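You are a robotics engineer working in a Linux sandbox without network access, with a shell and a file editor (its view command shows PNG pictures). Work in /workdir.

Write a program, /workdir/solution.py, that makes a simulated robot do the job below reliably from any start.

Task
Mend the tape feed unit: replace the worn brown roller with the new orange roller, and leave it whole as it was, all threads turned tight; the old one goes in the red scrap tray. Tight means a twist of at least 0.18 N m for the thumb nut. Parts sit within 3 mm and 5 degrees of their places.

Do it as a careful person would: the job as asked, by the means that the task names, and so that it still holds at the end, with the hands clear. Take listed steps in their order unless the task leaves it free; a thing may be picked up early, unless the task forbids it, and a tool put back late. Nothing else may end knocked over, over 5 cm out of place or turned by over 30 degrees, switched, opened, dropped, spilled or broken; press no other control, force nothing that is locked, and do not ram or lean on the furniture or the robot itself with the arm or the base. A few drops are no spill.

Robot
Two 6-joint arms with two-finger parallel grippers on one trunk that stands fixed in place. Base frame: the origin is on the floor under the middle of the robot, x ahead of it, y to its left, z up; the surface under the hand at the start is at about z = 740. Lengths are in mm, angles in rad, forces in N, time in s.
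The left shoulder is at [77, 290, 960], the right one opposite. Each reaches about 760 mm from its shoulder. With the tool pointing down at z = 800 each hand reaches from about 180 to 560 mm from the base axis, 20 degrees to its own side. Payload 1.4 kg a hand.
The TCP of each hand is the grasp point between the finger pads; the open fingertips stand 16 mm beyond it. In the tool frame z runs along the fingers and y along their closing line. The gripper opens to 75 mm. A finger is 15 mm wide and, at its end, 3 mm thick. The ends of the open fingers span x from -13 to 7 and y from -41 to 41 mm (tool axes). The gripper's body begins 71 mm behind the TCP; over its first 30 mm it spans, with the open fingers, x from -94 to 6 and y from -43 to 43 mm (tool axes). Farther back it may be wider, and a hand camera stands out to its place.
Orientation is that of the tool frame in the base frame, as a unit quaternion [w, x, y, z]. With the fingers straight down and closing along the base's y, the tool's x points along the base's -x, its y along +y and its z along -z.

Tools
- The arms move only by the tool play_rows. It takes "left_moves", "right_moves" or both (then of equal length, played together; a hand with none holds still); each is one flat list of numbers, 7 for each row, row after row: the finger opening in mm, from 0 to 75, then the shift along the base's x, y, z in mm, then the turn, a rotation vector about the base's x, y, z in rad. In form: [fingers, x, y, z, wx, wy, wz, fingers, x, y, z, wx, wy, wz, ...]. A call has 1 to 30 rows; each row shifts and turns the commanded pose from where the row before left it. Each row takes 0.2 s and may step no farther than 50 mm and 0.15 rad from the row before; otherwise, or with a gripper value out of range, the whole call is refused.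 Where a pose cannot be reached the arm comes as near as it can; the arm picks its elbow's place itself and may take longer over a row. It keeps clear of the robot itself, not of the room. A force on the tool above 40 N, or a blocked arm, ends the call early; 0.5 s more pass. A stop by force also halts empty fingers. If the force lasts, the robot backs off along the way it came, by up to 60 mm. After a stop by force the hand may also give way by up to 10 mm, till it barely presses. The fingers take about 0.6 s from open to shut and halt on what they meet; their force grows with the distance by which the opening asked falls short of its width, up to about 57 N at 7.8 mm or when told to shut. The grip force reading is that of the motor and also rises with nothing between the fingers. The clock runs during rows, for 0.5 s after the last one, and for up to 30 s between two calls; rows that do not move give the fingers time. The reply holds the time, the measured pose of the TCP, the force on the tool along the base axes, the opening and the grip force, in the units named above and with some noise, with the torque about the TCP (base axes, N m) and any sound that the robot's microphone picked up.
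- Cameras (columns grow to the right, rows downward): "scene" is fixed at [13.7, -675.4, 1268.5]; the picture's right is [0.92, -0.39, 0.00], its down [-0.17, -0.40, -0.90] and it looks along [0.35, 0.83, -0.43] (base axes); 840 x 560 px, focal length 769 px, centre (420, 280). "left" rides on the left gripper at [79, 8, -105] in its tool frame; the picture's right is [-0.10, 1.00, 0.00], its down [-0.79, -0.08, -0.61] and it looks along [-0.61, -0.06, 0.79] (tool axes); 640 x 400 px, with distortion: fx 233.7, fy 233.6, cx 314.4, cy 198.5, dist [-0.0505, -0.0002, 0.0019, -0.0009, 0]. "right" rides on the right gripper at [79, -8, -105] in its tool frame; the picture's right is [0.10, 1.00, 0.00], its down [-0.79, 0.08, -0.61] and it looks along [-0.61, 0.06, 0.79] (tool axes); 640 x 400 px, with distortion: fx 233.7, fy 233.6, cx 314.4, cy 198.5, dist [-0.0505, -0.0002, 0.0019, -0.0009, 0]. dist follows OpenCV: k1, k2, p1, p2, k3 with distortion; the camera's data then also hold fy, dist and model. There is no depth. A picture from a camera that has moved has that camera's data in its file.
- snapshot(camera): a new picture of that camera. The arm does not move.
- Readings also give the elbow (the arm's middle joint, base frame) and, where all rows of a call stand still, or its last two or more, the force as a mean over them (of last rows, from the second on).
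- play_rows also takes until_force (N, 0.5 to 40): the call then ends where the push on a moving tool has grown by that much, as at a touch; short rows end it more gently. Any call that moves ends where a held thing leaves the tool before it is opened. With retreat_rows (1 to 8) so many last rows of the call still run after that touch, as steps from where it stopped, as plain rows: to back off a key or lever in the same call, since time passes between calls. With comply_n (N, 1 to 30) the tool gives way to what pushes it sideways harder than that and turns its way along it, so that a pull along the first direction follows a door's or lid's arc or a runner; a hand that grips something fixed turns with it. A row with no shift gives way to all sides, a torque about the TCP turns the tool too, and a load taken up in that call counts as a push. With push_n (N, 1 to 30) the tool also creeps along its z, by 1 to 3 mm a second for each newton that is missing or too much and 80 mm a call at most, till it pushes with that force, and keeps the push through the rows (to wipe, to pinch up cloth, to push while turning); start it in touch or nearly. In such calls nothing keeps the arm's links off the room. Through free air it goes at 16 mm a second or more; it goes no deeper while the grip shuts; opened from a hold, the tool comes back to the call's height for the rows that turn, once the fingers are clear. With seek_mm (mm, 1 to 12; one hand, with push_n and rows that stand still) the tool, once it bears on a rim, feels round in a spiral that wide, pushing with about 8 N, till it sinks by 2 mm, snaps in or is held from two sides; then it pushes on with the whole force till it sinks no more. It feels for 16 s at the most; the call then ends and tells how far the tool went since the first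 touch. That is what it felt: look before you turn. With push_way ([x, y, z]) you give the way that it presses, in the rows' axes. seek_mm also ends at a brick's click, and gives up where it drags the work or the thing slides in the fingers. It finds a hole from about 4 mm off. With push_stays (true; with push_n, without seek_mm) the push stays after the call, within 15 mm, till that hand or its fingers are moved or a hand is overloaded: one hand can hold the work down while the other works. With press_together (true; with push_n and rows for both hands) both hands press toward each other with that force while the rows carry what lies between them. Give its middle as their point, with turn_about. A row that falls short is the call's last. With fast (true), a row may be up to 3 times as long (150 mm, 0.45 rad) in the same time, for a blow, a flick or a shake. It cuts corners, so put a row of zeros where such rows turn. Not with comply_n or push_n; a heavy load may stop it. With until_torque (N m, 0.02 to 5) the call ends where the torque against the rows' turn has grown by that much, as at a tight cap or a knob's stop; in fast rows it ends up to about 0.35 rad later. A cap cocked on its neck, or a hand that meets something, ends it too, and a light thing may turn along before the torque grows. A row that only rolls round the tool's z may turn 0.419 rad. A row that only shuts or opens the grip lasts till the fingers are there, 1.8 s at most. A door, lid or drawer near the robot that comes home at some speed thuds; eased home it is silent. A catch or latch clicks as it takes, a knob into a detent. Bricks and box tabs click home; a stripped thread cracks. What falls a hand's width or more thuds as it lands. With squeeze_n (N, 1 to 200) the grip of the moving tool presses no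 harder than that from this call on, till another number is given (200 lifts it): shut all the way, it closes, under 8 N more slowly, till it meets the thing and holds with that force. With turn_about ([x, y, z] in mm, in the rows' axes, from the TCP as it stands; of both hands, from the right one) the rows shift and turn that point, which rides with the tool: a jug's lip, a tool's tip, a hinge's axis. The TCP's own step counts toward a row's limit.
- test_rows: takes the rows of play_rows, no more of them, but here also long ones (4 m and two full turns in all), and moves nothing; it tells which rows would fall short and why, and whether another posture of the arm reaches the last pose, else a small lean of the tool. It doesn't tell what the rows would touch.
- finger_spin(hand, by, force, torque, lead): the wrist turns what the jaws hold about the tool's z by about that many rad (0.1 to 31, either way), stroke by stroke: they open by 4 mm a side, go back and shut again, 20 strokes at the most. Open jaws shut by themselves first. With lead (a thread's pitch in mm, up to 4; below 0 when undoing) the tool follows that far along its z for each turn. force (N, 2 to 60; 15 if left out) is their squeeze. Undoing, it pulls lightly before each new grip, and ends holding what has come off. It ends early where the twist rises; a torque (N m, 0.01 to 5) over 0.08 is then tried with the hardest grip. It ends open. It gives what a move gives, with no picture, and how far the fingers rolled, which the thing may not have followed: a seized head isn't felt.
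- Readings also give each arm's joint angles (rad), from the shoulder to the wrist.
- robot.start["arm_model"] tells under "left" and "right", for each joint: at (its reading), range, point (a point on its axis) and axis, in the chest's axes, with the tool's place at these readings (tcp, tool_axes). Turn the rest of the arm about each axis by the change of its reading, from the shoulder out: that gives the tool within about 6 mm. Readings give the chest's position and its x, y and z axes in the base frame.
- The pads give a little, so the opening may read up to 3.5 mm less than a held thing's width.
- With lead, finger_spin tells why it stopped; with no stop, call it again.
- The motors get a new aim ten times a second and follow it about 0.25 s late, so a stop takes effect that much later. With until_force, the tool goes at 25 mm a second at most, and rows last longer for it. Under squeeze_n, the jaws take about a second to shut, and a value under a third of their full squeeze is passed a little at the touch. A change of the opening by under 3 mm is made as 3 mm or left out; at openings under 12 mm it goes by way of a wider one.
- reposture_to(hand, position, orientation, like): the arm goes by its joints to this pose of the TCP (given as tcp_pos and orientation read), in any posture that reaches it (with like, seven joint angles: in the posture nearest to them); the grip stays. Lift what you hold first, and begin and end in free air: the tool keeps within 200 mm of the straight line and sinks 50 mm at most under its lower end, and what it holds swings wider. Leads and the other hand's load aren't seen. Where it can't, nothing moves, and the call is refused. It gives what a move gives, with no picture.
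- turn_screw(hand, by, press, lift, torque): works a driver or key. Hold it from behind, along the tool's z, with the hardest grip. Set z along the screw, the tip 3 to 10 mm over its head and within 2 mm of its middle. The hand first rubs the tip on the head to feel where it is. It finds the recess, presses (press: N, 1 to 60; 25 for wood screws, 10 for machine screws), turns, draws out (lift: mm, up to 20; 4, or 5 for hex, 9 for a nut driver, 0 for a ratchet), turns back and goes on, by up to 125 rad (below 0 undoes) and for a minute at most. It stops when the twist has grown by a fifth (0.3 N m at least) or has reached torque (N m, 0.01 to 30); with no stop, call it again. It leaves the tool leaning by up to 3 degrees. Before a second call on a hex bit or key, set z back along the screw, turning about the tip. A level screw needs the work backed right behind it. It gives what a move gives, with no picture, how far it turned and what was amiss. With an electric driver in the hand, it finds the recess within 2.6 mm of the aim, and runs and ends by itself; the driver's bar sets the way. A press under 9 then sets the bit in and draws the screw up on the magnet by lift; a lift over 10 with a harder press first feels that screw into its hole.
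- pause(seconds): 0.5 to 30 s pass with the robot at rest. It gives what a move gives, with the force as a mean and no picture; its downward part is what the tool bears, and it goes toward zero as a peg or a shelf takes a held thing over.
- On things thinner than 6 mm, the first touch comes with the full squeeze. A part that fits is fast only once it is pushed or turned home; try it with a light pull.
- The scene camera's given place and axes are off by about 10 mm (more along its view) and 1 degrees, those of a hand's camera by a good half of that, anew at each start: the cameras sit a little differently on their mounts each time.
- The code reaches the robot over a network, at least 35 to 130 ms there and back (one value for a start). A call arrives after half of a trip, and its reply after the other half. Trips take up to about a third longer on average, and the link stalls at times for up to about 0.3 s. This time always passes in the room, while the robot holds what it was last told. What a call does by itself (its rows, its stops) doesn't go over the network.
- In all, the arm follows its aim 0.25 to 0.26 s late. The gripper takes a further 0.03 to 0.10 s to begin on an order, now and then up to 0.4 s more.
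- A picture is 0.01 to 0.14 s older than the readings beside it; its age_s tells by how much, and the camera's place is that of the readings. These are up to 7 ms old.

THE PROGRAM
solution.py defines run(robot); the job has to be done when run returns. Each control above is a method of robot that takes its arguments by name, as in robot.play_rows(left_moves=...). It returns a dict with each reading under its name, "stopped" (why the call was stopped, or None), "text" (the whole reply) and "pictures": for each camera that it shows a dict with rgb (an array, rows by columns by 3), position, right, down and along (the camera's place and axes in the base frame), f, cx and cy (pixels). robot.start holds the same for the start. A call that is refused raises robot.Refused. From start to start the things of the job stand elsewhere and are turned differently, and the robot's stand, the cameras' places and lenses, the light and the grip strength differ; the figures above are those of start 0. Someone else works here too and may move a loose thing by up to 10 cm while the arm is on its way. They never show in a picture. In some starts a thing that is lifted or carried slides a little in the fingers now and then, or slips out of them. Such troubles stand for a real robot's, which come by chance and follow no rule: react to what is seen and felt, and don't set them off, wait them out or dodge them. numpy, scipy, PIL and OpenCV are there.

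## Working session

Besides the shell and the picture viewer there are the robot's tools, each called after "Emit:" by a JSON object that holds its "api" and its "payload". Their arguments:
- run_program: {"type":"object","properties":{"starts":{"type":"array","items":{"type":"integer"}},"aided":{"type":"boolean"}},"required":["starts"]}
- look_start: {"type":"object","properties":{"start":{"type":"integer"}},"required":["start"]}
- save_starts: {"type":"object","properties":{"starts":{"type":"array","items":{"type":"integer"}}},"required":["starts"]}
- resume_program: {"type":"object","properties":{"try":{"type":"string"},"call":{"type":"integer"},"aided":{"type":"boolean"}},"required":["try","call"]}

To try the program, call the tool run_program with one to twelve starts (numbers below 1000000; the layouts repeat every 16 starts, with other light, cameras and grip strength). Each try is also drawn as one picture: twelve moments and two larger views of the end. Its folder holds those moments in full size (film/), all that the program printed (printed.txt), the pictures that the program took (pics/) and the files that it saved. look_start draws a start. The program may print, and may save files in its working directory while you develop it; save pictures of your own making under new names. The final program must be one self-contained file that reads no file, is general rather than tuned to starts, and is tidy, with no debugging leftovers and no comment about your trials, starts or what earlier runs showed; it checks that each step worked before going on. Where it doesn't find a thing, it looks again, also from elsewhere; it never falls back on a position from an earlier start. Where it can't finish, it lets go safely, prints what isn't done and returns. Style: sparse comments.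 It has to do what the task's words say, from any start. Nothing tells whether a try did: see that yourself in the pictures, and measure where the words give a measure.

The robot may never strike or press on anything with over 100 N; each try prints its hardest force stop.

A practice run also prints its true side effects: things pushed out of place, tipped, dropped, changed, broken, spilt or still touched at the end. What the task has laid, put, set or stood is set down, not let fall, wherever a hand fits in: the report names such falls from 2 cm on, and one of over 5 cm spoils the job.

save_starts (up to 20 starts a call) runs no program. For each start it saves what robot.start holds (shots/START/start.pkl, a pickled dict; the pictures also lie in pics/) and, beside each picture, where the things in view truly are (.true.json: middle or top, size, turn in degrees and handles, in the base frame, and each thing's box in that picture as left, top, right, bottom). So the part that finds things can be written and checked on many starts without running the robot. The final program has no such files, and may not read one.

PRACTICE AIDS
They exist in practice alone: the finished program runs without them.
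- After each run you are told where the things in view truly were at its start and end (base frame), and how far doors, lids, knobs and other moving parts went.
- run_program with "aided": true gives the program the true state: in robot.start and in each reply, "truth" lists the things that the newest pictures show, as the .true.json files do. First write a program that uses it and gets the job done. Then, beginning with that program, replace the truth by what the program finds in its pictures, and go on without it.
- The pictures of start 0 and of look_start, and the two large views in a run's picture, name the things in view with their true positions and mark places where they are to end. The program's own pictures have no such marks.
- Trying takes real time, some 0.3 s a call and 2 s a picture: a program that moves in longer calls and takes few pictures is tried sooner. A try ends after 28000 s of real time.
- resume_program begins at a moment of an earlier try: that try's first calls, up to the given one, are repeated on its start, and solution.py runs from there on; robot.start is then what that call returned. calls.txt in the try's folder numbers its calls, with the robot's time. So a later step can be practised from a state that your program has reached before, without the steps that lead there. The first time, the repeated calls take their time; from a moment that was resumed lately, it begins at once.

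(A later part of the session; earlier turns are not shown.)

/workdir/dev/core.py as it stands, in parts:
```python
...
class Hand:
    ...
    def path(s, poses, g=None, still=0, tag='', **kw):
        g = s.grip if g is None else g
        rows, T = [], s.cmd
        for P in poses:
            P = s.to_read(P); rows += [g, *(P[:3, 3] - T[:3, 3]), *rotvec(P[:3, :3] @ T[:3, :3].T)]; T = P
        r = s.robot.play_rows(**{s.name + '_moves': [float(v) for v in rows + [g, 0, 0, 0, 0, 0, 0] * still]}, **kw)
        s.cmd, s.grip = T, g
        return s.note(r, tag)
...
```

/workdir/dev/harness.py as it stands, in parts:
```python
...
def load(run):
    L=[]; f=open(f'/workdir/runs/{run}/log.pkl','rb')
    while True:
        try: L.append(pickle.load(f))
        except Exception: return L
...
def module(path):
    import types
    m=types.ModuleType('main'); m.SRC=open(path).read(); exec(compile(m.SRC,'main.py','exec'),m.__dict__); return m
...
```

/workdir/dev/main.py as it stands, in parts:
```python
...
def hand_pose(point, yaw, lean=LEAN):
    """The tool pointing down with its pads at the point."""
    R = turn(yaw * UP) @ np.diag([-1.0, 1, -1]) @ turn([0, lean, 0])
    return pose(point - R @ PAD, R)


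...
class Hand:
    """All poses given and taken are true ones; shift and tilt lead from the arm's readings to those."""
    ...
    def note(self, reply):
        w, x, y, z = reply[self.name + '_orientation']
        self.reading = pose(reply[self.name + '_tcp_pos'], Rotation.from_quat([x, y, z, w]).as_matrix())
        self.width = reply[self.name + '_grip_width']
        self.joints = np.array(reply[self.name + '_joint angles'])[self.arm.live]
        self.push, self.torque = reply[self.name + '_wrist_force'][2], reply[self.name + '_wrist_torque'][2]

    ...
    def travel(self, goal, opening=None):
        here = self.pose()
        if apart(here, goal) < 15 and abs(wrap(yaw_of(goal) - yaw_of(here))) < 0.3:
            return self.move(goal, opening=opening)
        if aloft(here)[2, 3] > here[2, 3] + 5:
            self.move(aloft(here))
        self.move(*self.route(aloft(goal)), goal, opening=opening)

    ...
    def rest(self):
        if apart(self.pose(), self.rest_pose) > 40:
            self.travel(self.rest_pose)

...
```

View /workdir/dev/m371.png

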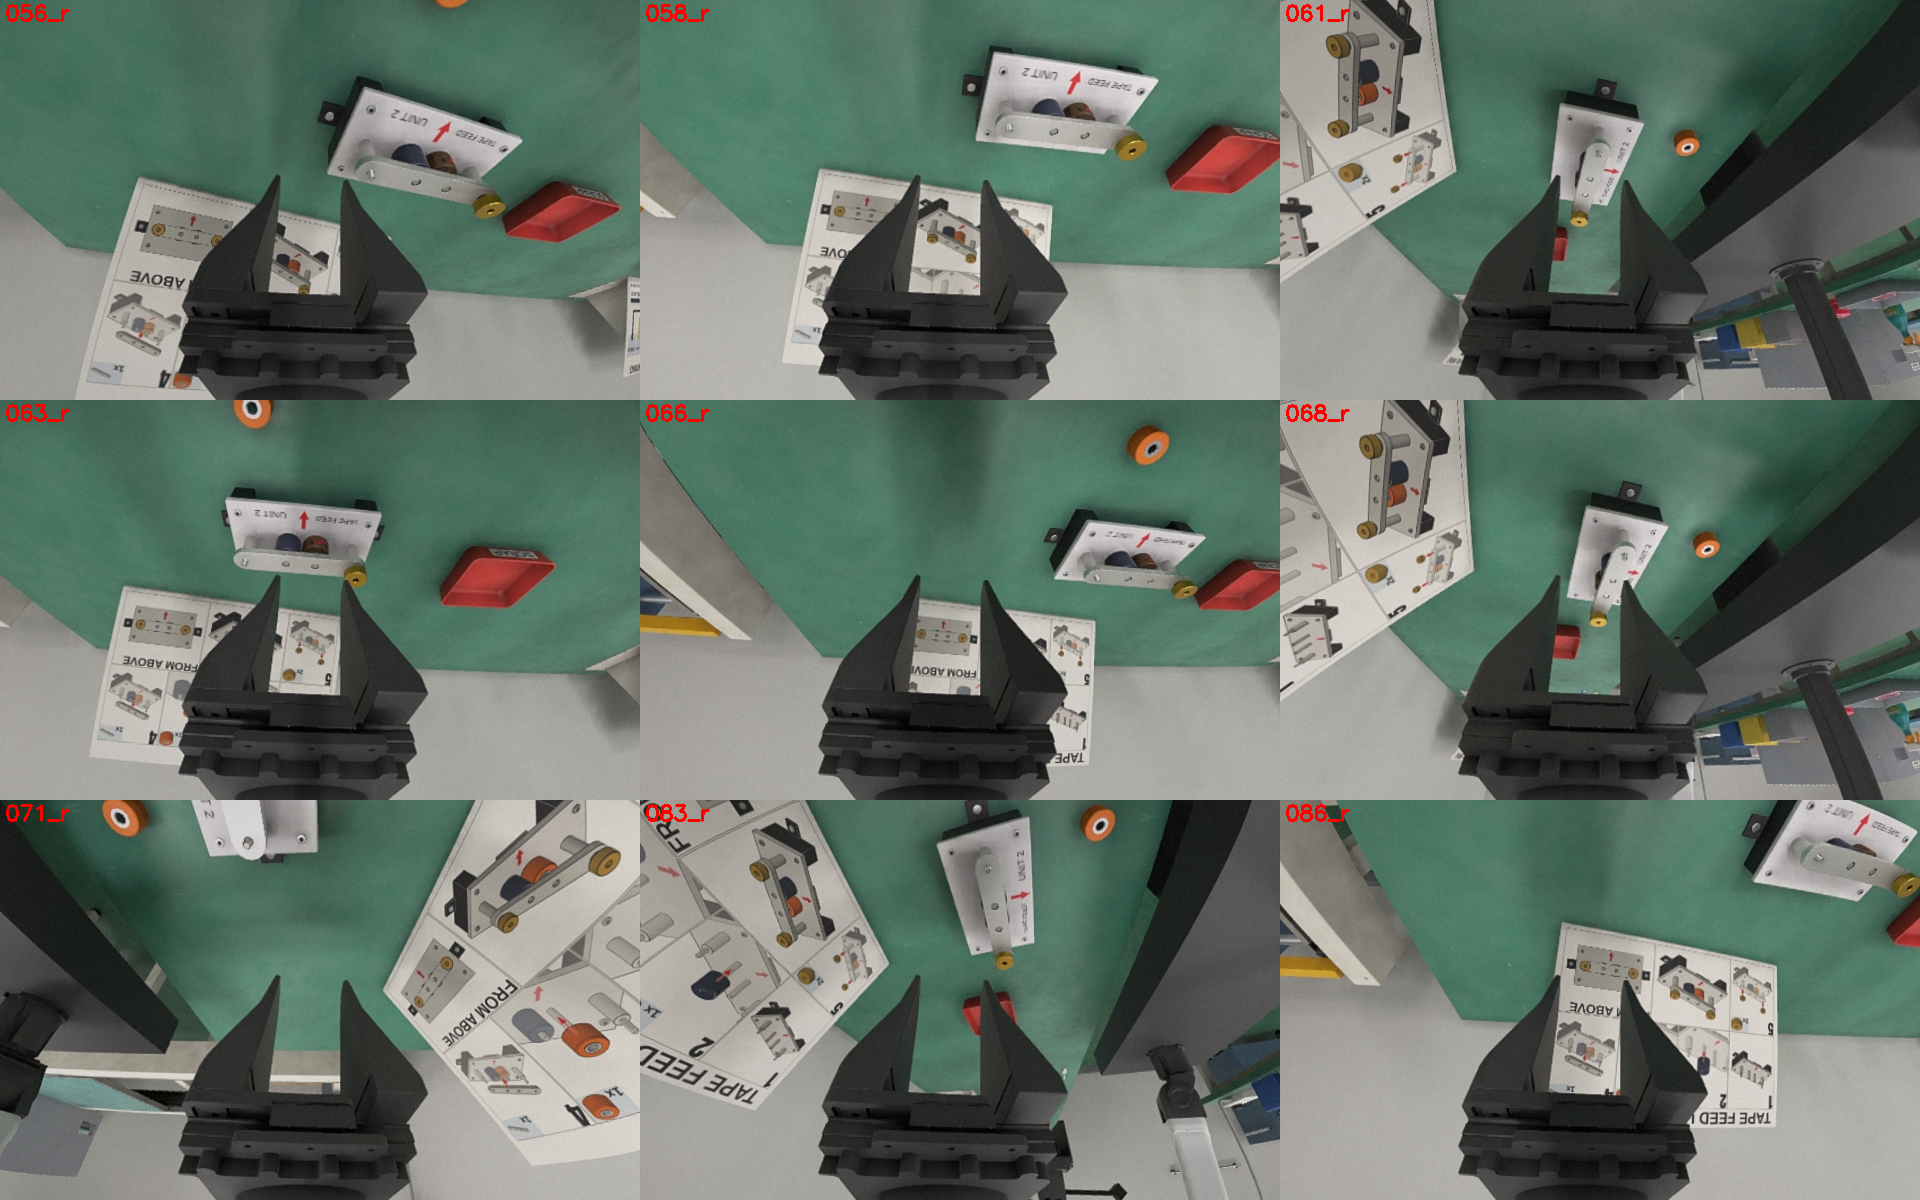

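```bash
cd /workdir && cat > solution.py <<'E'
import sys; sys.path.insert(0,'/workdir/dev')
import harness, numpy as np
def run(robot):
    m=harness.module('/workdir/dev/main.py')
    def show(r): print([(t['name'],t['centre'],t['tilt']) for t in r.get('truth') or [] if 'nut' in t['name']])
    show(robot.start)
    h=m.Hand.__new__(m.Hand); st=harness.load('072_start339')[0][2]
    class R: start=st; Refused=robot.Refused; play_rows=robot.play_rows; snapshot=robot.snapshot
    h=m.Hand(R,'right'); h.note(robot.play_rows(right_moves=[75,0,0,0,0,0,0])); h.aim=h.reading; h.opening=75
    for p,yaw,lean in (((330,-100,870),0,-35),((290,-87,830),0,-15),((300,-250,830),1.2,-30),((260,-250,850),0,25),((260,-100,850),0,25),((430,-430,900),0.9,-30)):
        try: h.travel(m.hand_pose(np.array(p,float),yaw,np.radians(lean)))
        except m.Setback as e: print(e)
        show(robot.snapshot(camera='right'))
    h.rest(); show(robot.snapshot(camera='scene'))
E
```

```text
(no output)
```

Emit:
{"api": "resume_program", "payload": {"try": "074_start371", "call": 44, "aided": true}}

```text
start 371: the program ran to its end; ended at 120 s after 19 calls; force stops 0; side effects: none; picture: runs/075_start371/film.png
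truly, at the start (base frame, mm): blue pinch roller middle [367.0, -103.0, 794.0], turned -90.0 degrees; orange roller middle [237.0, -138.0, 751.0], turned 128.0 degrees; bearing bridge middle [367.0, -87.0, 814.0], turned -90.0 degrees; thumb nut middle [367.0, -25.0, 826.0], turned -90.0 degrees; thumb nut middle [367.0, -149.0, 826.0], turned -90.0 degrees; worn brown roller middle [367.0, -70.0, 791.0], turned -90.0 degrees; red scrap tray inside top [417.0, 213.0, 744.0], turned -87.0 degrees; red scrap tray middle [417.0, 213.0, 757.0], turned -87.0 degrees; leaflet middle [648.0, -213.0, 873.0], turned -97.0 degrees
truly, at the end (base frame, mm): blue pinch roller middle [367.0, -103.0, 794.0], turned -90.0 degrees; orange roller middle [237.0, -138.0, 751.0], turned 128.0 degrees; bearing bridge middle [367.0, -87.0, 814.0], turned -90.0 degrees; thumb nut middle [367.0, -25.0, 826.0], turned -90.0 degrees; thumb nut middle [-195.0, -21.0, 59.0], turned -55.0 degrees; worn brown roller middle [367.0, -70.0, 791.0], turned -90.0 degrees; red scrap tray inside top [417.0, 213.0, 744.0], turned -87.0 degrees; red scrap tray middle [417.0, 213.0, 757.0], turned -87.0 degrees; leaflet middle [648.0, -213.0, 873.0], turned -97.0 degrees
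[('thumb nut', [367.0, -25.0, 826.0], 0), ('thumb nut', [-195.0, -21.0, 59.0], 90)]
[('thumb nut', [367.0, -25.0, 826.0], 0), ('thumb nut', [-195.0, -21.0, 59.0], 90)]
[('thumb nut', [367.0, -25.0, 826.0], 0), ('thumb nut', [-195.0, -21.0, 59.0], 90)]
[('thumb nut', [367.0, -25.0, 826.0], 0), ('thumb nut', [-195.0, -21.0, 59.0], 90)]
[('thumb nut', [367.0, -25.0, 826.0], 0), ('thumb nut', [-195.0, -21.0, 59.0], 90)]
[('thumb nut', [367.0, -25.0, 826.0], 0), ('thumb nut', [-195.0, -21.0, 59.0], 90)]
[('thumb nut', [367.0, -25.0, 826.0], 0), ('thumb nut', [-195.0, -21.0, 59.0], 90)]
[('thumb nut', [367.0, -25.0, 826.0], 0), ('thumb nut', [-195.0, -21.0, 59.0], 90)]
```

```bash
cd /workdir && cp dev/main.py solution.py && cmp dev/main.py dev/main_074.py && wc -l solution.py && ls dev && ls runs | tail -30
```

```text
1650 solution.py
S3.pkl
S3b.pkl
__pycache__
ba_fing.py
ba_unit.py
ba_unit2.py
cache.py
cache2.py
core.py
cv.py
deck.py
drops.py
errm.py
exp.py
fing.pkl
harness.py
kin.py
kin2.py
lib.py
m348.png
m371.png
main.py
main_018.py
main_019.py
main_020b.py
main_023b.py
main_025.py
main_026.py
main_034.py
main_041.py
main_042.py
main_043.py
main_044.py
main_059.py
main_064.py
main_074.py
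mont.py
moved.py
new.py
pm.py
probe_body.py
probe_loose.py
probe_low.py
probe_twist.py
raw.py
shapes.py
shove.py
show.py
survey.py
t1.py
t10.py
t11.py
t12.py
t13.py
t14.py
t2.py
t20.py
t21.py
t22.py
t23.py
t24.py
t25.py
t26.py
t27.py
t3.py
t30.py
t31.py
t32.py
t33.py
t34.py
t35.py
t36.py
t37.py
t38.py
t39.py
t4.py
t40.py
t41.py
t42.py
t43.py
t44.py
t45.py
t46.py
t47.py
t48.py
t49.py
t5.py
t50.py
t51.py
t52.py
t53.py
t54.py
t55.py
t56.py
t57.py
t58.py
t59.py
t6.py
t60.py
t61.py
t62.py
t63.py
t64.py
t65.py
t66.py
t7.py
t70.py
t71.py
t72.py
t73.py
t74.py
t75.py
t8.py
t80.py
t81.py
t82.py
t83.py
t84.py
t85.py
t86.py
t87.py
t88.py
t89.py
t9.py
trk.py
vis0.py
vis1.py
wrapper.py
071_start320
071_start325
071_start329
071_start335
071_start338
071_start355
072_start336
072_start337
072_start339
072_start340
072_start343
072_start344
072_start347
072_start348
072_start349
072_start351
073_start344
074_start360
074_start361
074_start362
074_start363
074_start364
074_start365
074_start366
074_start367
074_start368
074_start369
074_start370
074_start371
075_start371
```

```bash
cd /workdir && sed -n 1,420p dev/main.py
```

```text
"""Mends the tape feed unit: nuts off, bridge off, rollers swapped, bridge on, nuts tight.

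Lengths are in mm, angles in rad. Poses are 4 x 4 matrices. Things are found by fitting their outlines
to the hand cameras' pictures; the unit also serves as the landmark that corrects the arms' readings.
"""
from itertools import permutations, product

import cv2
import numpy as np
from scipy.ndimage import distance_transform_edt, gaussian_filter1d
from scipy.spatial.transform import Rotation

UP = np.array([0.0, 0.0, 1.0])
TABLE = 740.0
PLATE = TABLE + 40
TRAVEL, CLOSE = PLATE + 85, 28.0
STUD, STUD_TOP, AXLE, AXLE_TOP = 62.0, 47.0, 16.5, 37.0
BRIDGE_SEAT, NUT_SEAT, THREAD_START, PITCH = 30.0, 38.0, 44.0, 1.0

LEAN = np.radians(-15)
PAD, TIP = np.array([-1.0, 0.0, 11.0]), 17.0
WRIST, MOTOR = np.array([-44.0, 0.0, -130.0]), np.array([-44.0, 0.0, -166.0])
FINGER = np.array([(6.1, 21.95, -45.8), (6.1, 14.2, -27.4), (5.9, 7.45, -10.5), (5.75, 2.65, 16.8),
                   (5.05, 0.15, 16.9), (-5.25, 0.05, 16.5), (-18.0, 0.05, 2.2), (-49.7, 2.15, -33.1)])
FINGER_GREY = (0.99, 1.0, 0.95)
ARROW = [(-22.05, -2.35), (-22.05, 2.35), (-34.9, 2.35), (-34.9, 5.9), (-46.1, 0), (-34.9, -5.9), (-34.9, -2.35)]
BLOOM = {'white': 0.55, 'pale': 0.3}
CELL = 2.5
DECK = 162.0
BODY = [(np.eye(4), (-300, -600, 792), (DECK, 600, 865)),
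        *((np.eye(4), (20, y - 55, 865), (135, y + 55, 1070)) for y in (-290, 290))]


class Setback(Exception):
    """A step did not work, but may when tried again."""


class Impasse(Exception):
    """The job cannot be finished."""


# Geometry

def turn(w):
    return Rotation.from_rotvec(w).as_matrix()


def rotvec(R):
    return Rotation.from_matrix(R).as_rotvec()


def pose(p=(0, 0, 0), R=np.eye(3)):
    T = np.eye(4)
    T[:3, :3], T[:3, 3] = R, p
    return T


def upright(p, yaw=0.0):
    return pose(p, turn(yaw * UP))


def inv(T):
    return pose(-T[:3, :3].T @ T[:3, 3], T[:3, :3].T)


def apply(T, X):
    return np.asarray(X) @ T[:3, :3].T + T[:3, 3]


def raised(T, dz):
    return pose(dz * UP) @ T


def yaw_of(T):
    return np.arctan2(-T[0, 1], T[1, 1])


def level(T):
    return upright(T[:3, 3], yaw_of(T))


def wrap(angle):
    return (angle + np.pi) % (2 * np.pi) - np.pi


def apart(A, B):
    return np.linalg.norm(A[:2, 3] - B[:2, 3])


def angle(A, B):
    return np.linalg.norm(rotvec(A[:3, :3] @ B[:3, :3].T))


def grid(*axes):
    return np.stack(np.meshgrid(*axes, indexing='ij'), -1).reshape(-1, len(axes))


def hand_pose(point, yaw, lean=LEAN):
    """The tool pointing down with its pads at the point."""
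    R = turn(yaw * UP) @ np.diag([-1.0, 1, -1]) @ turn([0, lean, 0])
    return pose(point - R @ PAD, R)


def over(T, dz):
    """The tool's pose, raised, and on a slant where the robot's deck overhangs it."""
    return pose((max(DECK + 28 - apply(T, PAD)[0], 0) * dz / 35, 0, dz)) @ T


def aloft(T):
    """The tool's pose, raised so that it clears the unit."""
    return over(T, max(TRAVEL - apply(T, PAD)[2], 0))


def outward(T):
    """The tool's pose, moved ahead so that the hand can turn clear of the robot's body."""
    return pose((max(310 - apply(T, PAD)[0], 0), 0, 0)) @ T


def tool_pose(part, grasp, T, yaw):
    """Where the tool is when it holds the part at T, turned as near to the yaw as the part's symmetry allows."""
    spin, middle = wrap(yaw - yaw_of(T @ inv(grasp))), apply(T, part.middle)
    return upright(middle, spin if part.round else np.pi * round(spin / np.pi)) @ pose(-middle) @ T @ inv(grasp)


def box_gap(X, box):
    T, low, high = box
    Y = apply(inv(T), X)
    d = np.maximum(low - Y, Y - high)
    return np.linalg.norm(np.maximum(d, 0), axis=-1) + np.minimum(d.max(-1), 0)


def behind(eye, X, low, high):
    d = X - eye + 1e-9
    a, b = (low - eye) / d, (high - eye) / d
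    return np.maximum(np.minimum(a, b).max(1), 0) < np.minimum(np.maximum(a, b).min(1), 0.999)


def between(box, eye, X):
    T, low, high = box
    return behind(apply(inv(T), eye), apply(inv(T), X), low, high)


CELLS = np.stack(np.meshgrid(np.arange(110, 680, CELL), np.arange(-620, 620, CELL), indexing='ij'), -1)


def cell_value(field, X):
    i = np.round((X[..., :2] - CELLS[0, 0]) / CELL).astype(int)
    i = np.clip(i, 0, np.array(field.shape) - 1)
    return field[i[..., 0], i[..., 1]]


# Outlines: for an eye in the thing's frame, a list of (colour layer, points, directions)

def line(a, b, n, margin=None):
    a, b = np.array(a, float), np.array(b, float)
    margin = 0.5 / n if margin is None else margin
    return a + np.linspace(margin, 1 - margin, n)[:, None] * (b - a), np.tile((b - a) / np.linalg.norm(b - a), (n, 1))


def join(pieces):
    return np.vstack([p[0] for p in pieces]), np.vstack([p[1] for p in pieces])


def circle(r, z, at=(0, 0), n=24, sense=1):
    a = np.arange(n) * 2 * np.pi / n
    u = np.c_[np.cos(a), np.sin(a)]
    return np.c_[at + r * u, np.full(n, z)], sense * np.c_[-u[:, 1], u[:, 0], 0 * a]


def drum(eye, r, z0, z1, n=60):
    X, D = circle(r, 0, n=n)
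    facing = ((eye - X) * X)[:, :2].sum(1) > 0
    pieces = [(X[facing != seen] + z * UP, D[facing != seen] * (sense if seen else -sense))
              for z, seen, sense in ((z1, eye[2] > z1, 1), (z0, eye[2] < z0, -1))]
    count = int(np.ceil(n * (z1 - z0) / (2 * np.pi * r) * np.linalg.norm(eye[:2]) / np.linalg.norm(eye)))
    for i in np.flatnonzero(facing != np.roll(facing, 1)):
        top, bottom = X[i] + z1 * UP, X[i] + z0 * UP
        pieces.append(line(top, bottom, count) if facing[i] else line(bottom, top, count))
    return join(pieces)


def clear_of(eye, piece, r, z0, z1):
    """The points that show neither before nor behind the drum."""
    X, D = piece
    ray = (X - eye) / np.linalg.norm(X - eye, axis=1)[:, None]
    P = X[:, None] + np.arange(-25, 25.1, 0.5)[:, None] * ray[:, None]
    keep = ~((np.hypot(P[..., 0], P[..., 1]) < r) & (P[..., 2] > z0) & (P[..., 2] < z1)).any(1)
    return X[keep], D[keep]


def face(eye, r, height, n, sense=1):
    """A circle on that end of a round part which shows, if one shows well enough."""
    rise = (eye[2] - height / 2) / np.linalg.norm(eye)
    X, D = circle(r, height * (rise > 0), n=n, sense=sense * np.sign(rise))
    return (X, D) if abs(rise) > 0.45 else (X[:0], D[:0])


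def block(eye, a, b, z0, z1, n=30, margin=0.05):
    c = [(a, -b), (a, b), (-a, b), (-a, -b)]
    z = np.where([eye[0] > a, eye[1] > b, eye[0] < -a, eye[1] < -b], z0, z1)
    return join([line((*c[i], z[i]), (*c[(i + 1) % 4], z[i]), n, margin) for i in range(4)])


def fingers_outline(opening):
    counts = [8, 8, 8, 2, 4, 10, 10]
    X, D = join([line(FINGER[i], FINGER[i + 1], n, 0.3 if n == 2 else None) for i, n in enumerate(counts)])
    X[:, 1] += opening / 2
    return lambda eye: [('dark', np.vstack([X, X * [1, -1, 1]]), np.vstack([D, D * [-1, 1, -1]]))]


# Things

class Thing:
    """Its frame lies in the middle of its underside, with y along its length."""
    tilts, profile, tints = (0,), None, None

    def __init__(self, name):
        self.name, self.round, self.middle = name, self.width == self.length, self.height / 2 * UP
        self.hull = np.vstack([circle(r, z)[0] for r, z in self.profile]) if self.round else self.corners()
        self.pose, self.seat, self.entry = None, None, None
        self.mounted = self.lost = self.missed = False

    def loose_outlines(self):
        return [self.outline]

    def box(self):
        half = np.array([self.width, self.length, 0]) / 2
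        return self.pose, -half, half + self.height * UP

    def corners(self):
        return grid([-self.width / 2, self.width / 2], [-self.length / 2, self.length / 2], [0, self.height])

    def footing(self):
        """The point under its middle that is as low as its lowest."""
        return np.r_[apply(self.pose, self.middle)[:2], apply(self.pose, self.hull)[:, 2].min()]

    def stands(self):
        return self.pose[2, 2] > 0.998

    def resting(self, R):
        """Its pose, turned by R, on a footing at the origin."""
        return pose((*-(R @ self.middle)[:2], -(self.hull @ R[2]).min()), R)

    def ways_to_rest(self):
        return [self.resting(turn(yaw * UP) @ turn([0, np.radians(tilt), 0]))
                for tilt in self.tilts for yaw in (np.arange(12) * np.pi / 6 if tilt % 180 else [0])]

    def has_tint(self, view, T):
        low, high = self.tints
        tint = view.tint(T, circle(*self.tint_ring)[0])
        return np.all((tint > low) & (tint < high))

    def stamp(self, yaw, margin):
        reach = np.ceil((np.hypot(self.width, self.length) / 2 + 15) / CELL)
        axis = np.arange(-reach, reach + 1) * CELL
        X = grid(axis, axis, [0]) @ turn(yaw * UP)
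        if self.round:
            inside = np.linalg.norm(X, axis=1) < self.width / 2 + margin
        else:
            inside = (abs(X[:, 0]) < self.width / 2 + margin) & (abs(X[:, 1]) < self.length / 2 + margin)
        return inside.reshape(len(axis), -1).astype(np.float32)


class Unit(Thing):
    """Its frame lies on top of the plate, and the red arrow points along -x."""
    width, length, height, layer = 100, 170, 0, 'white'

    def outline(self, eye):
        arrow = join([line((*ARROW[i], 0), (*ARROW[(i + 1) % 7], 0), n, 0.25 if n > 1 else 0.5)
                      for i, n in enumerate([1, 4, 1, 4, 4, 1, 4])])
        X, D = block(eye, 44, 84.65, -40, -40)
        keep = (abs(X[:, 1]) > 62) & (abs(X[:, 0]) > 14)
        feet = [(X[keep], D[keep])]
        for y in (-96.85, 96.85):
            X, D = block(eye - [0, y, 0], 12.05, 10, -40, -36.4, 6)
            X[:, 1] += y
            keep = (abs(X[:, 1]) > 87) & ~behind(eye, X, (-47, -84, -40), (47, 84, 0))
            feet.append((X[keep], D[keep]))
        X, D = join(feet)
        keep = ~behind(eye, X, (-52, -87, -7), (52, 87, 1))
        screws = [circle(1.55, 2.3, at, 6) for at in grid([-35.95, 35.95], [-72.9, 72.9])]
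        pieces = dict(white=block(eye, 50.1, 84.85, -6, 0), red=arrow, dark=join(screws + [(X[keep], D[keep])]))
        fittings = [((-15, -77, 29), (15, 77, 40)), ((-17, -33, 0), (17, 33, 30))]
        for y in (-STUD, STUD):
            fittings += [((-14, y - 14, 38), (14, y + 14, 60)), ((-8, y - 8, 0), (8, y + 8, 30))]
        outline = []
        for layer, (X, D) in pieces.items():
            shown = ~np.any([behind(eye, X, *box) for box in fittings], 0)
            outline.append((layer, X[shown], D[shown]))
        return outline


class Tray(Thing):
    width, length, height, layer = 110, 130, 35, 'red'
    tints, tint_ring = [(0.3, -0.15), (1.5, 0.17)], (42, 5)

    def outline(self, eye):
        return [('red', *block(eye, 55, 65, 35, 35, 15, 0.15))]


class Part(Thing):
    """A thing that is handled. A grasp is its pose in the tool's frame."""
    reversible, leans, offsets = True, np.radians([-45, -30, -15, 0, 15, 35]), [(0, 0)]
    aims = (0, -1.5, 1.5, 0, -3, 3)

    def __init__(self, name, tints=None):
        super().__init__(name)
        self.tints, self.opening = tints or self.tints, self.width + 15
        self.grasp = inv(hand_pose(self.grip * UP, np.pi / 2))

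    def on_edge(self):
        return not self.round and self.pose[2, 2] < 0.5

    def span(self, grasp):
        return self.height if abs(grasp[1, 2]) > 0.8 else self.width

    def upright_lean(self, grasp):
        """The lean of the hand that would stand it up."""
        axis = -grasp[:3, 2] if self.reversible and grasp[2, 2] > 0 else grasp[:3, 2]
        return None if abs(axis[1]) > 0.6 else np.arctan2(axis[0], -axis[2])

    def grip_pose(self, yaw, lean, along=0.0, across=0.0):
        """The tool's pose for a grip, at the nearest yaw that suits the way it lies."""
        if not self.round:
            side = np.copysign(1, wrap(yaw - yaw_of(self.pose)))
            return self.pose @ hand_pose(np.array([side * across, side * along, self.grip]), side * np.pi / 2, lean)
        if self.stands():
            return hand_pose(apply(self.pose, self.grip * UP), yaw, lean)
        if self.pose[2, 2] > -0.99:
            yaw += wrap(4 * (np.arctan2(self.pose[1, 2], self.pose[0, 2]) - yaw)) / 4
        return hand_pose(np.maximum(apply(self.pose, self.middle), self.footing() + 11 * UP), yaw, lean)


class Bridge(Part):
    width, length, height, layer, grip, squeeze = 26, 150, 8, 'white', 6, 40
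    tints, tint_ring = [(-0.3, -0.25), (0.35, 0.32)], (10, 8)
    leans, offsets = np.radians([-25, -15, 0]), grid([0, -25, 25, -38, 38, -48, 48, -58, 58], [0, -4, 4])

    def outline(self, eye):
        X, D = circle(12.6, 8, n=36)
        X[:, 1] += 61.7 * np.sign(X[:, 1].round(6))
        sides = [line((12.6, -STUD, 8), (12.6, STUD, 8), 25), line((-12.6, STUD, 8), (-12.6, -STUD, 8), 25)]
        return [('pale', *join([(X, D), *sides, self.holes(eye)[0][1:]]))]

    def holes(self, eye):
        holes = [circle(r, 8, (0, side * y), 12, -1) for r, y in ((3.65, STUD), (4.5, AXLE)) for side in (-1, 1)]
        return [('pale', *join(holes))]


class BridgeOnEdge(Thing):
    width, length, height, layer = 8, 140, 26, 'white'

    def outline(self, eye):
        return [('pale', *join([line((x, -15 * x, 26), (x, 15 * x, 26), 25) for x in (-4, 4)]))]


class Roller(Part):
    width, length, height, layer, grip, squeeze = 31, 31, 22, 'tawny', 11, 30
    tilts, profile, tint_ring = (0, 90), [(15.75, 0), (15.75, 22)], (12, 20)

    def outline(self, eye, layer='warm'):
        return [(layer, *join([drum(eye, 15.75, 1.5, 20.6), face(eye, 8, 22, 24, -1)]))]

    def loose_outlines(self):
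        return [self.outline, lambda eye: self.outline(eye, 'tawny')]


class Nut(Part):
    width, length, height, layer, grip, squeeze = 25, 25, 16, 'brass', 12.5, 40
    tilts, profile, reversible = (0, 45, 90, 180), [(7, 0), (12.5, 5.4), (12.5, 16)], False
    tints, tint_ring = [(-0.8, 0.12), (0.6, 3)], (11, 7)
    aims = (-1.3, -3, 0, -4.5, -2, 1.5)  # against the white bridge it looks smaller, hence farther, than it is

    def outline(self, eye):
        return [('yellow', *drum(eye, 12.45, 5.4, 15.8)), ('dark', *face(eye, 3.2, 16, 16))]

    def whole_outline(self, eye):
        """On the table the nut mirrors the green, and stands out only by its lack of blue."""
        head, collar = (12.55, 5.4, 15.8), (7, 0, 5.4)
        shape = join([clear_of(eye, drum(eye, *head), *collar), clear_of(eye, drum(eye, *collar, 36), *head)])
        return [('brass', *shape), ('dark', *face(eye, 3.1, 16, 32))]

    def loose_outlines(self):
        return [self.whole_outline]


# Vision

class Fit:
    """Seen is the share of the outline that shows, match the share of that on an edge, main that of its first layer."""

    def __init__(self, pose, match=0.0, main=0.0, seen=0.0, strain=0.0):
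        self.pose, self.match, self.main, self.seen, self.merit = pose, match, main, seen, match - 0.01 * strain


class View:
    """One picture. Poses are in the camera's frame, except where place (the camera's own pose) is used."""

    def __init__(self, picture, gains=(1, 1, 1)):
        self.picture, self.place = picture, None
        self.sighted = self.load_seen = False
        r, g, b = np.moveaxis(picture['rgb'].astype(np.float32), 2, 0)
        self.layers = dict(white=0.7 * r + 0.3 * b, pale=2 * r - 1.2 * g, dark=-(r + 2 * g + b) / 4, red=r - g,
                           warm=r - b, yellow=(r + g) / 2 - b,
                           brass=150 * (np.maximum(r, g) - b) / (np.maximum(r, g) + 15))
        self.rgb = np.minimum(picture['rgb'] * gains, 255 * min(gains)).astype(np.float32)
        r, g, b = np.moveaxis(self.rgb, 2, 0)
        self.layers['tawny'] = 60 * np.arcsinh(np.minimum(r - g, 2.5 * (g - b) - 0.6 * (r - g)) / 40)
        self.hidden = np.zeros(r.shape, np.uint8)

    def project(self, X):
        p = self.picture
        x, y = np.moveaxis(np.clip(X[..., :2] / np.maximum(X[..., 2:], 1e-3), -4, 4), -1, 0)
        k1, k2, p1, p2, k3 = p.get('dist', np.zeros(5))
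        r2 = np.minimum(x * x + y * y, 4.2)
        k = 1 + r2 * (k1 + r2 * (k2 + r2 * k3))
        return np.stack([p['f'] * (x * k + 2 * p1 * x * y + p2 * (r2 + 2 * x * x)) + p['cx'],
                         p.get('fy', p['f']) * (y * k + p1 * (r2 + 2 * y * y) + 2 * p2 * x * y) + p['cy']], -1)

    def cover(self, mask, X, hull=True):
```

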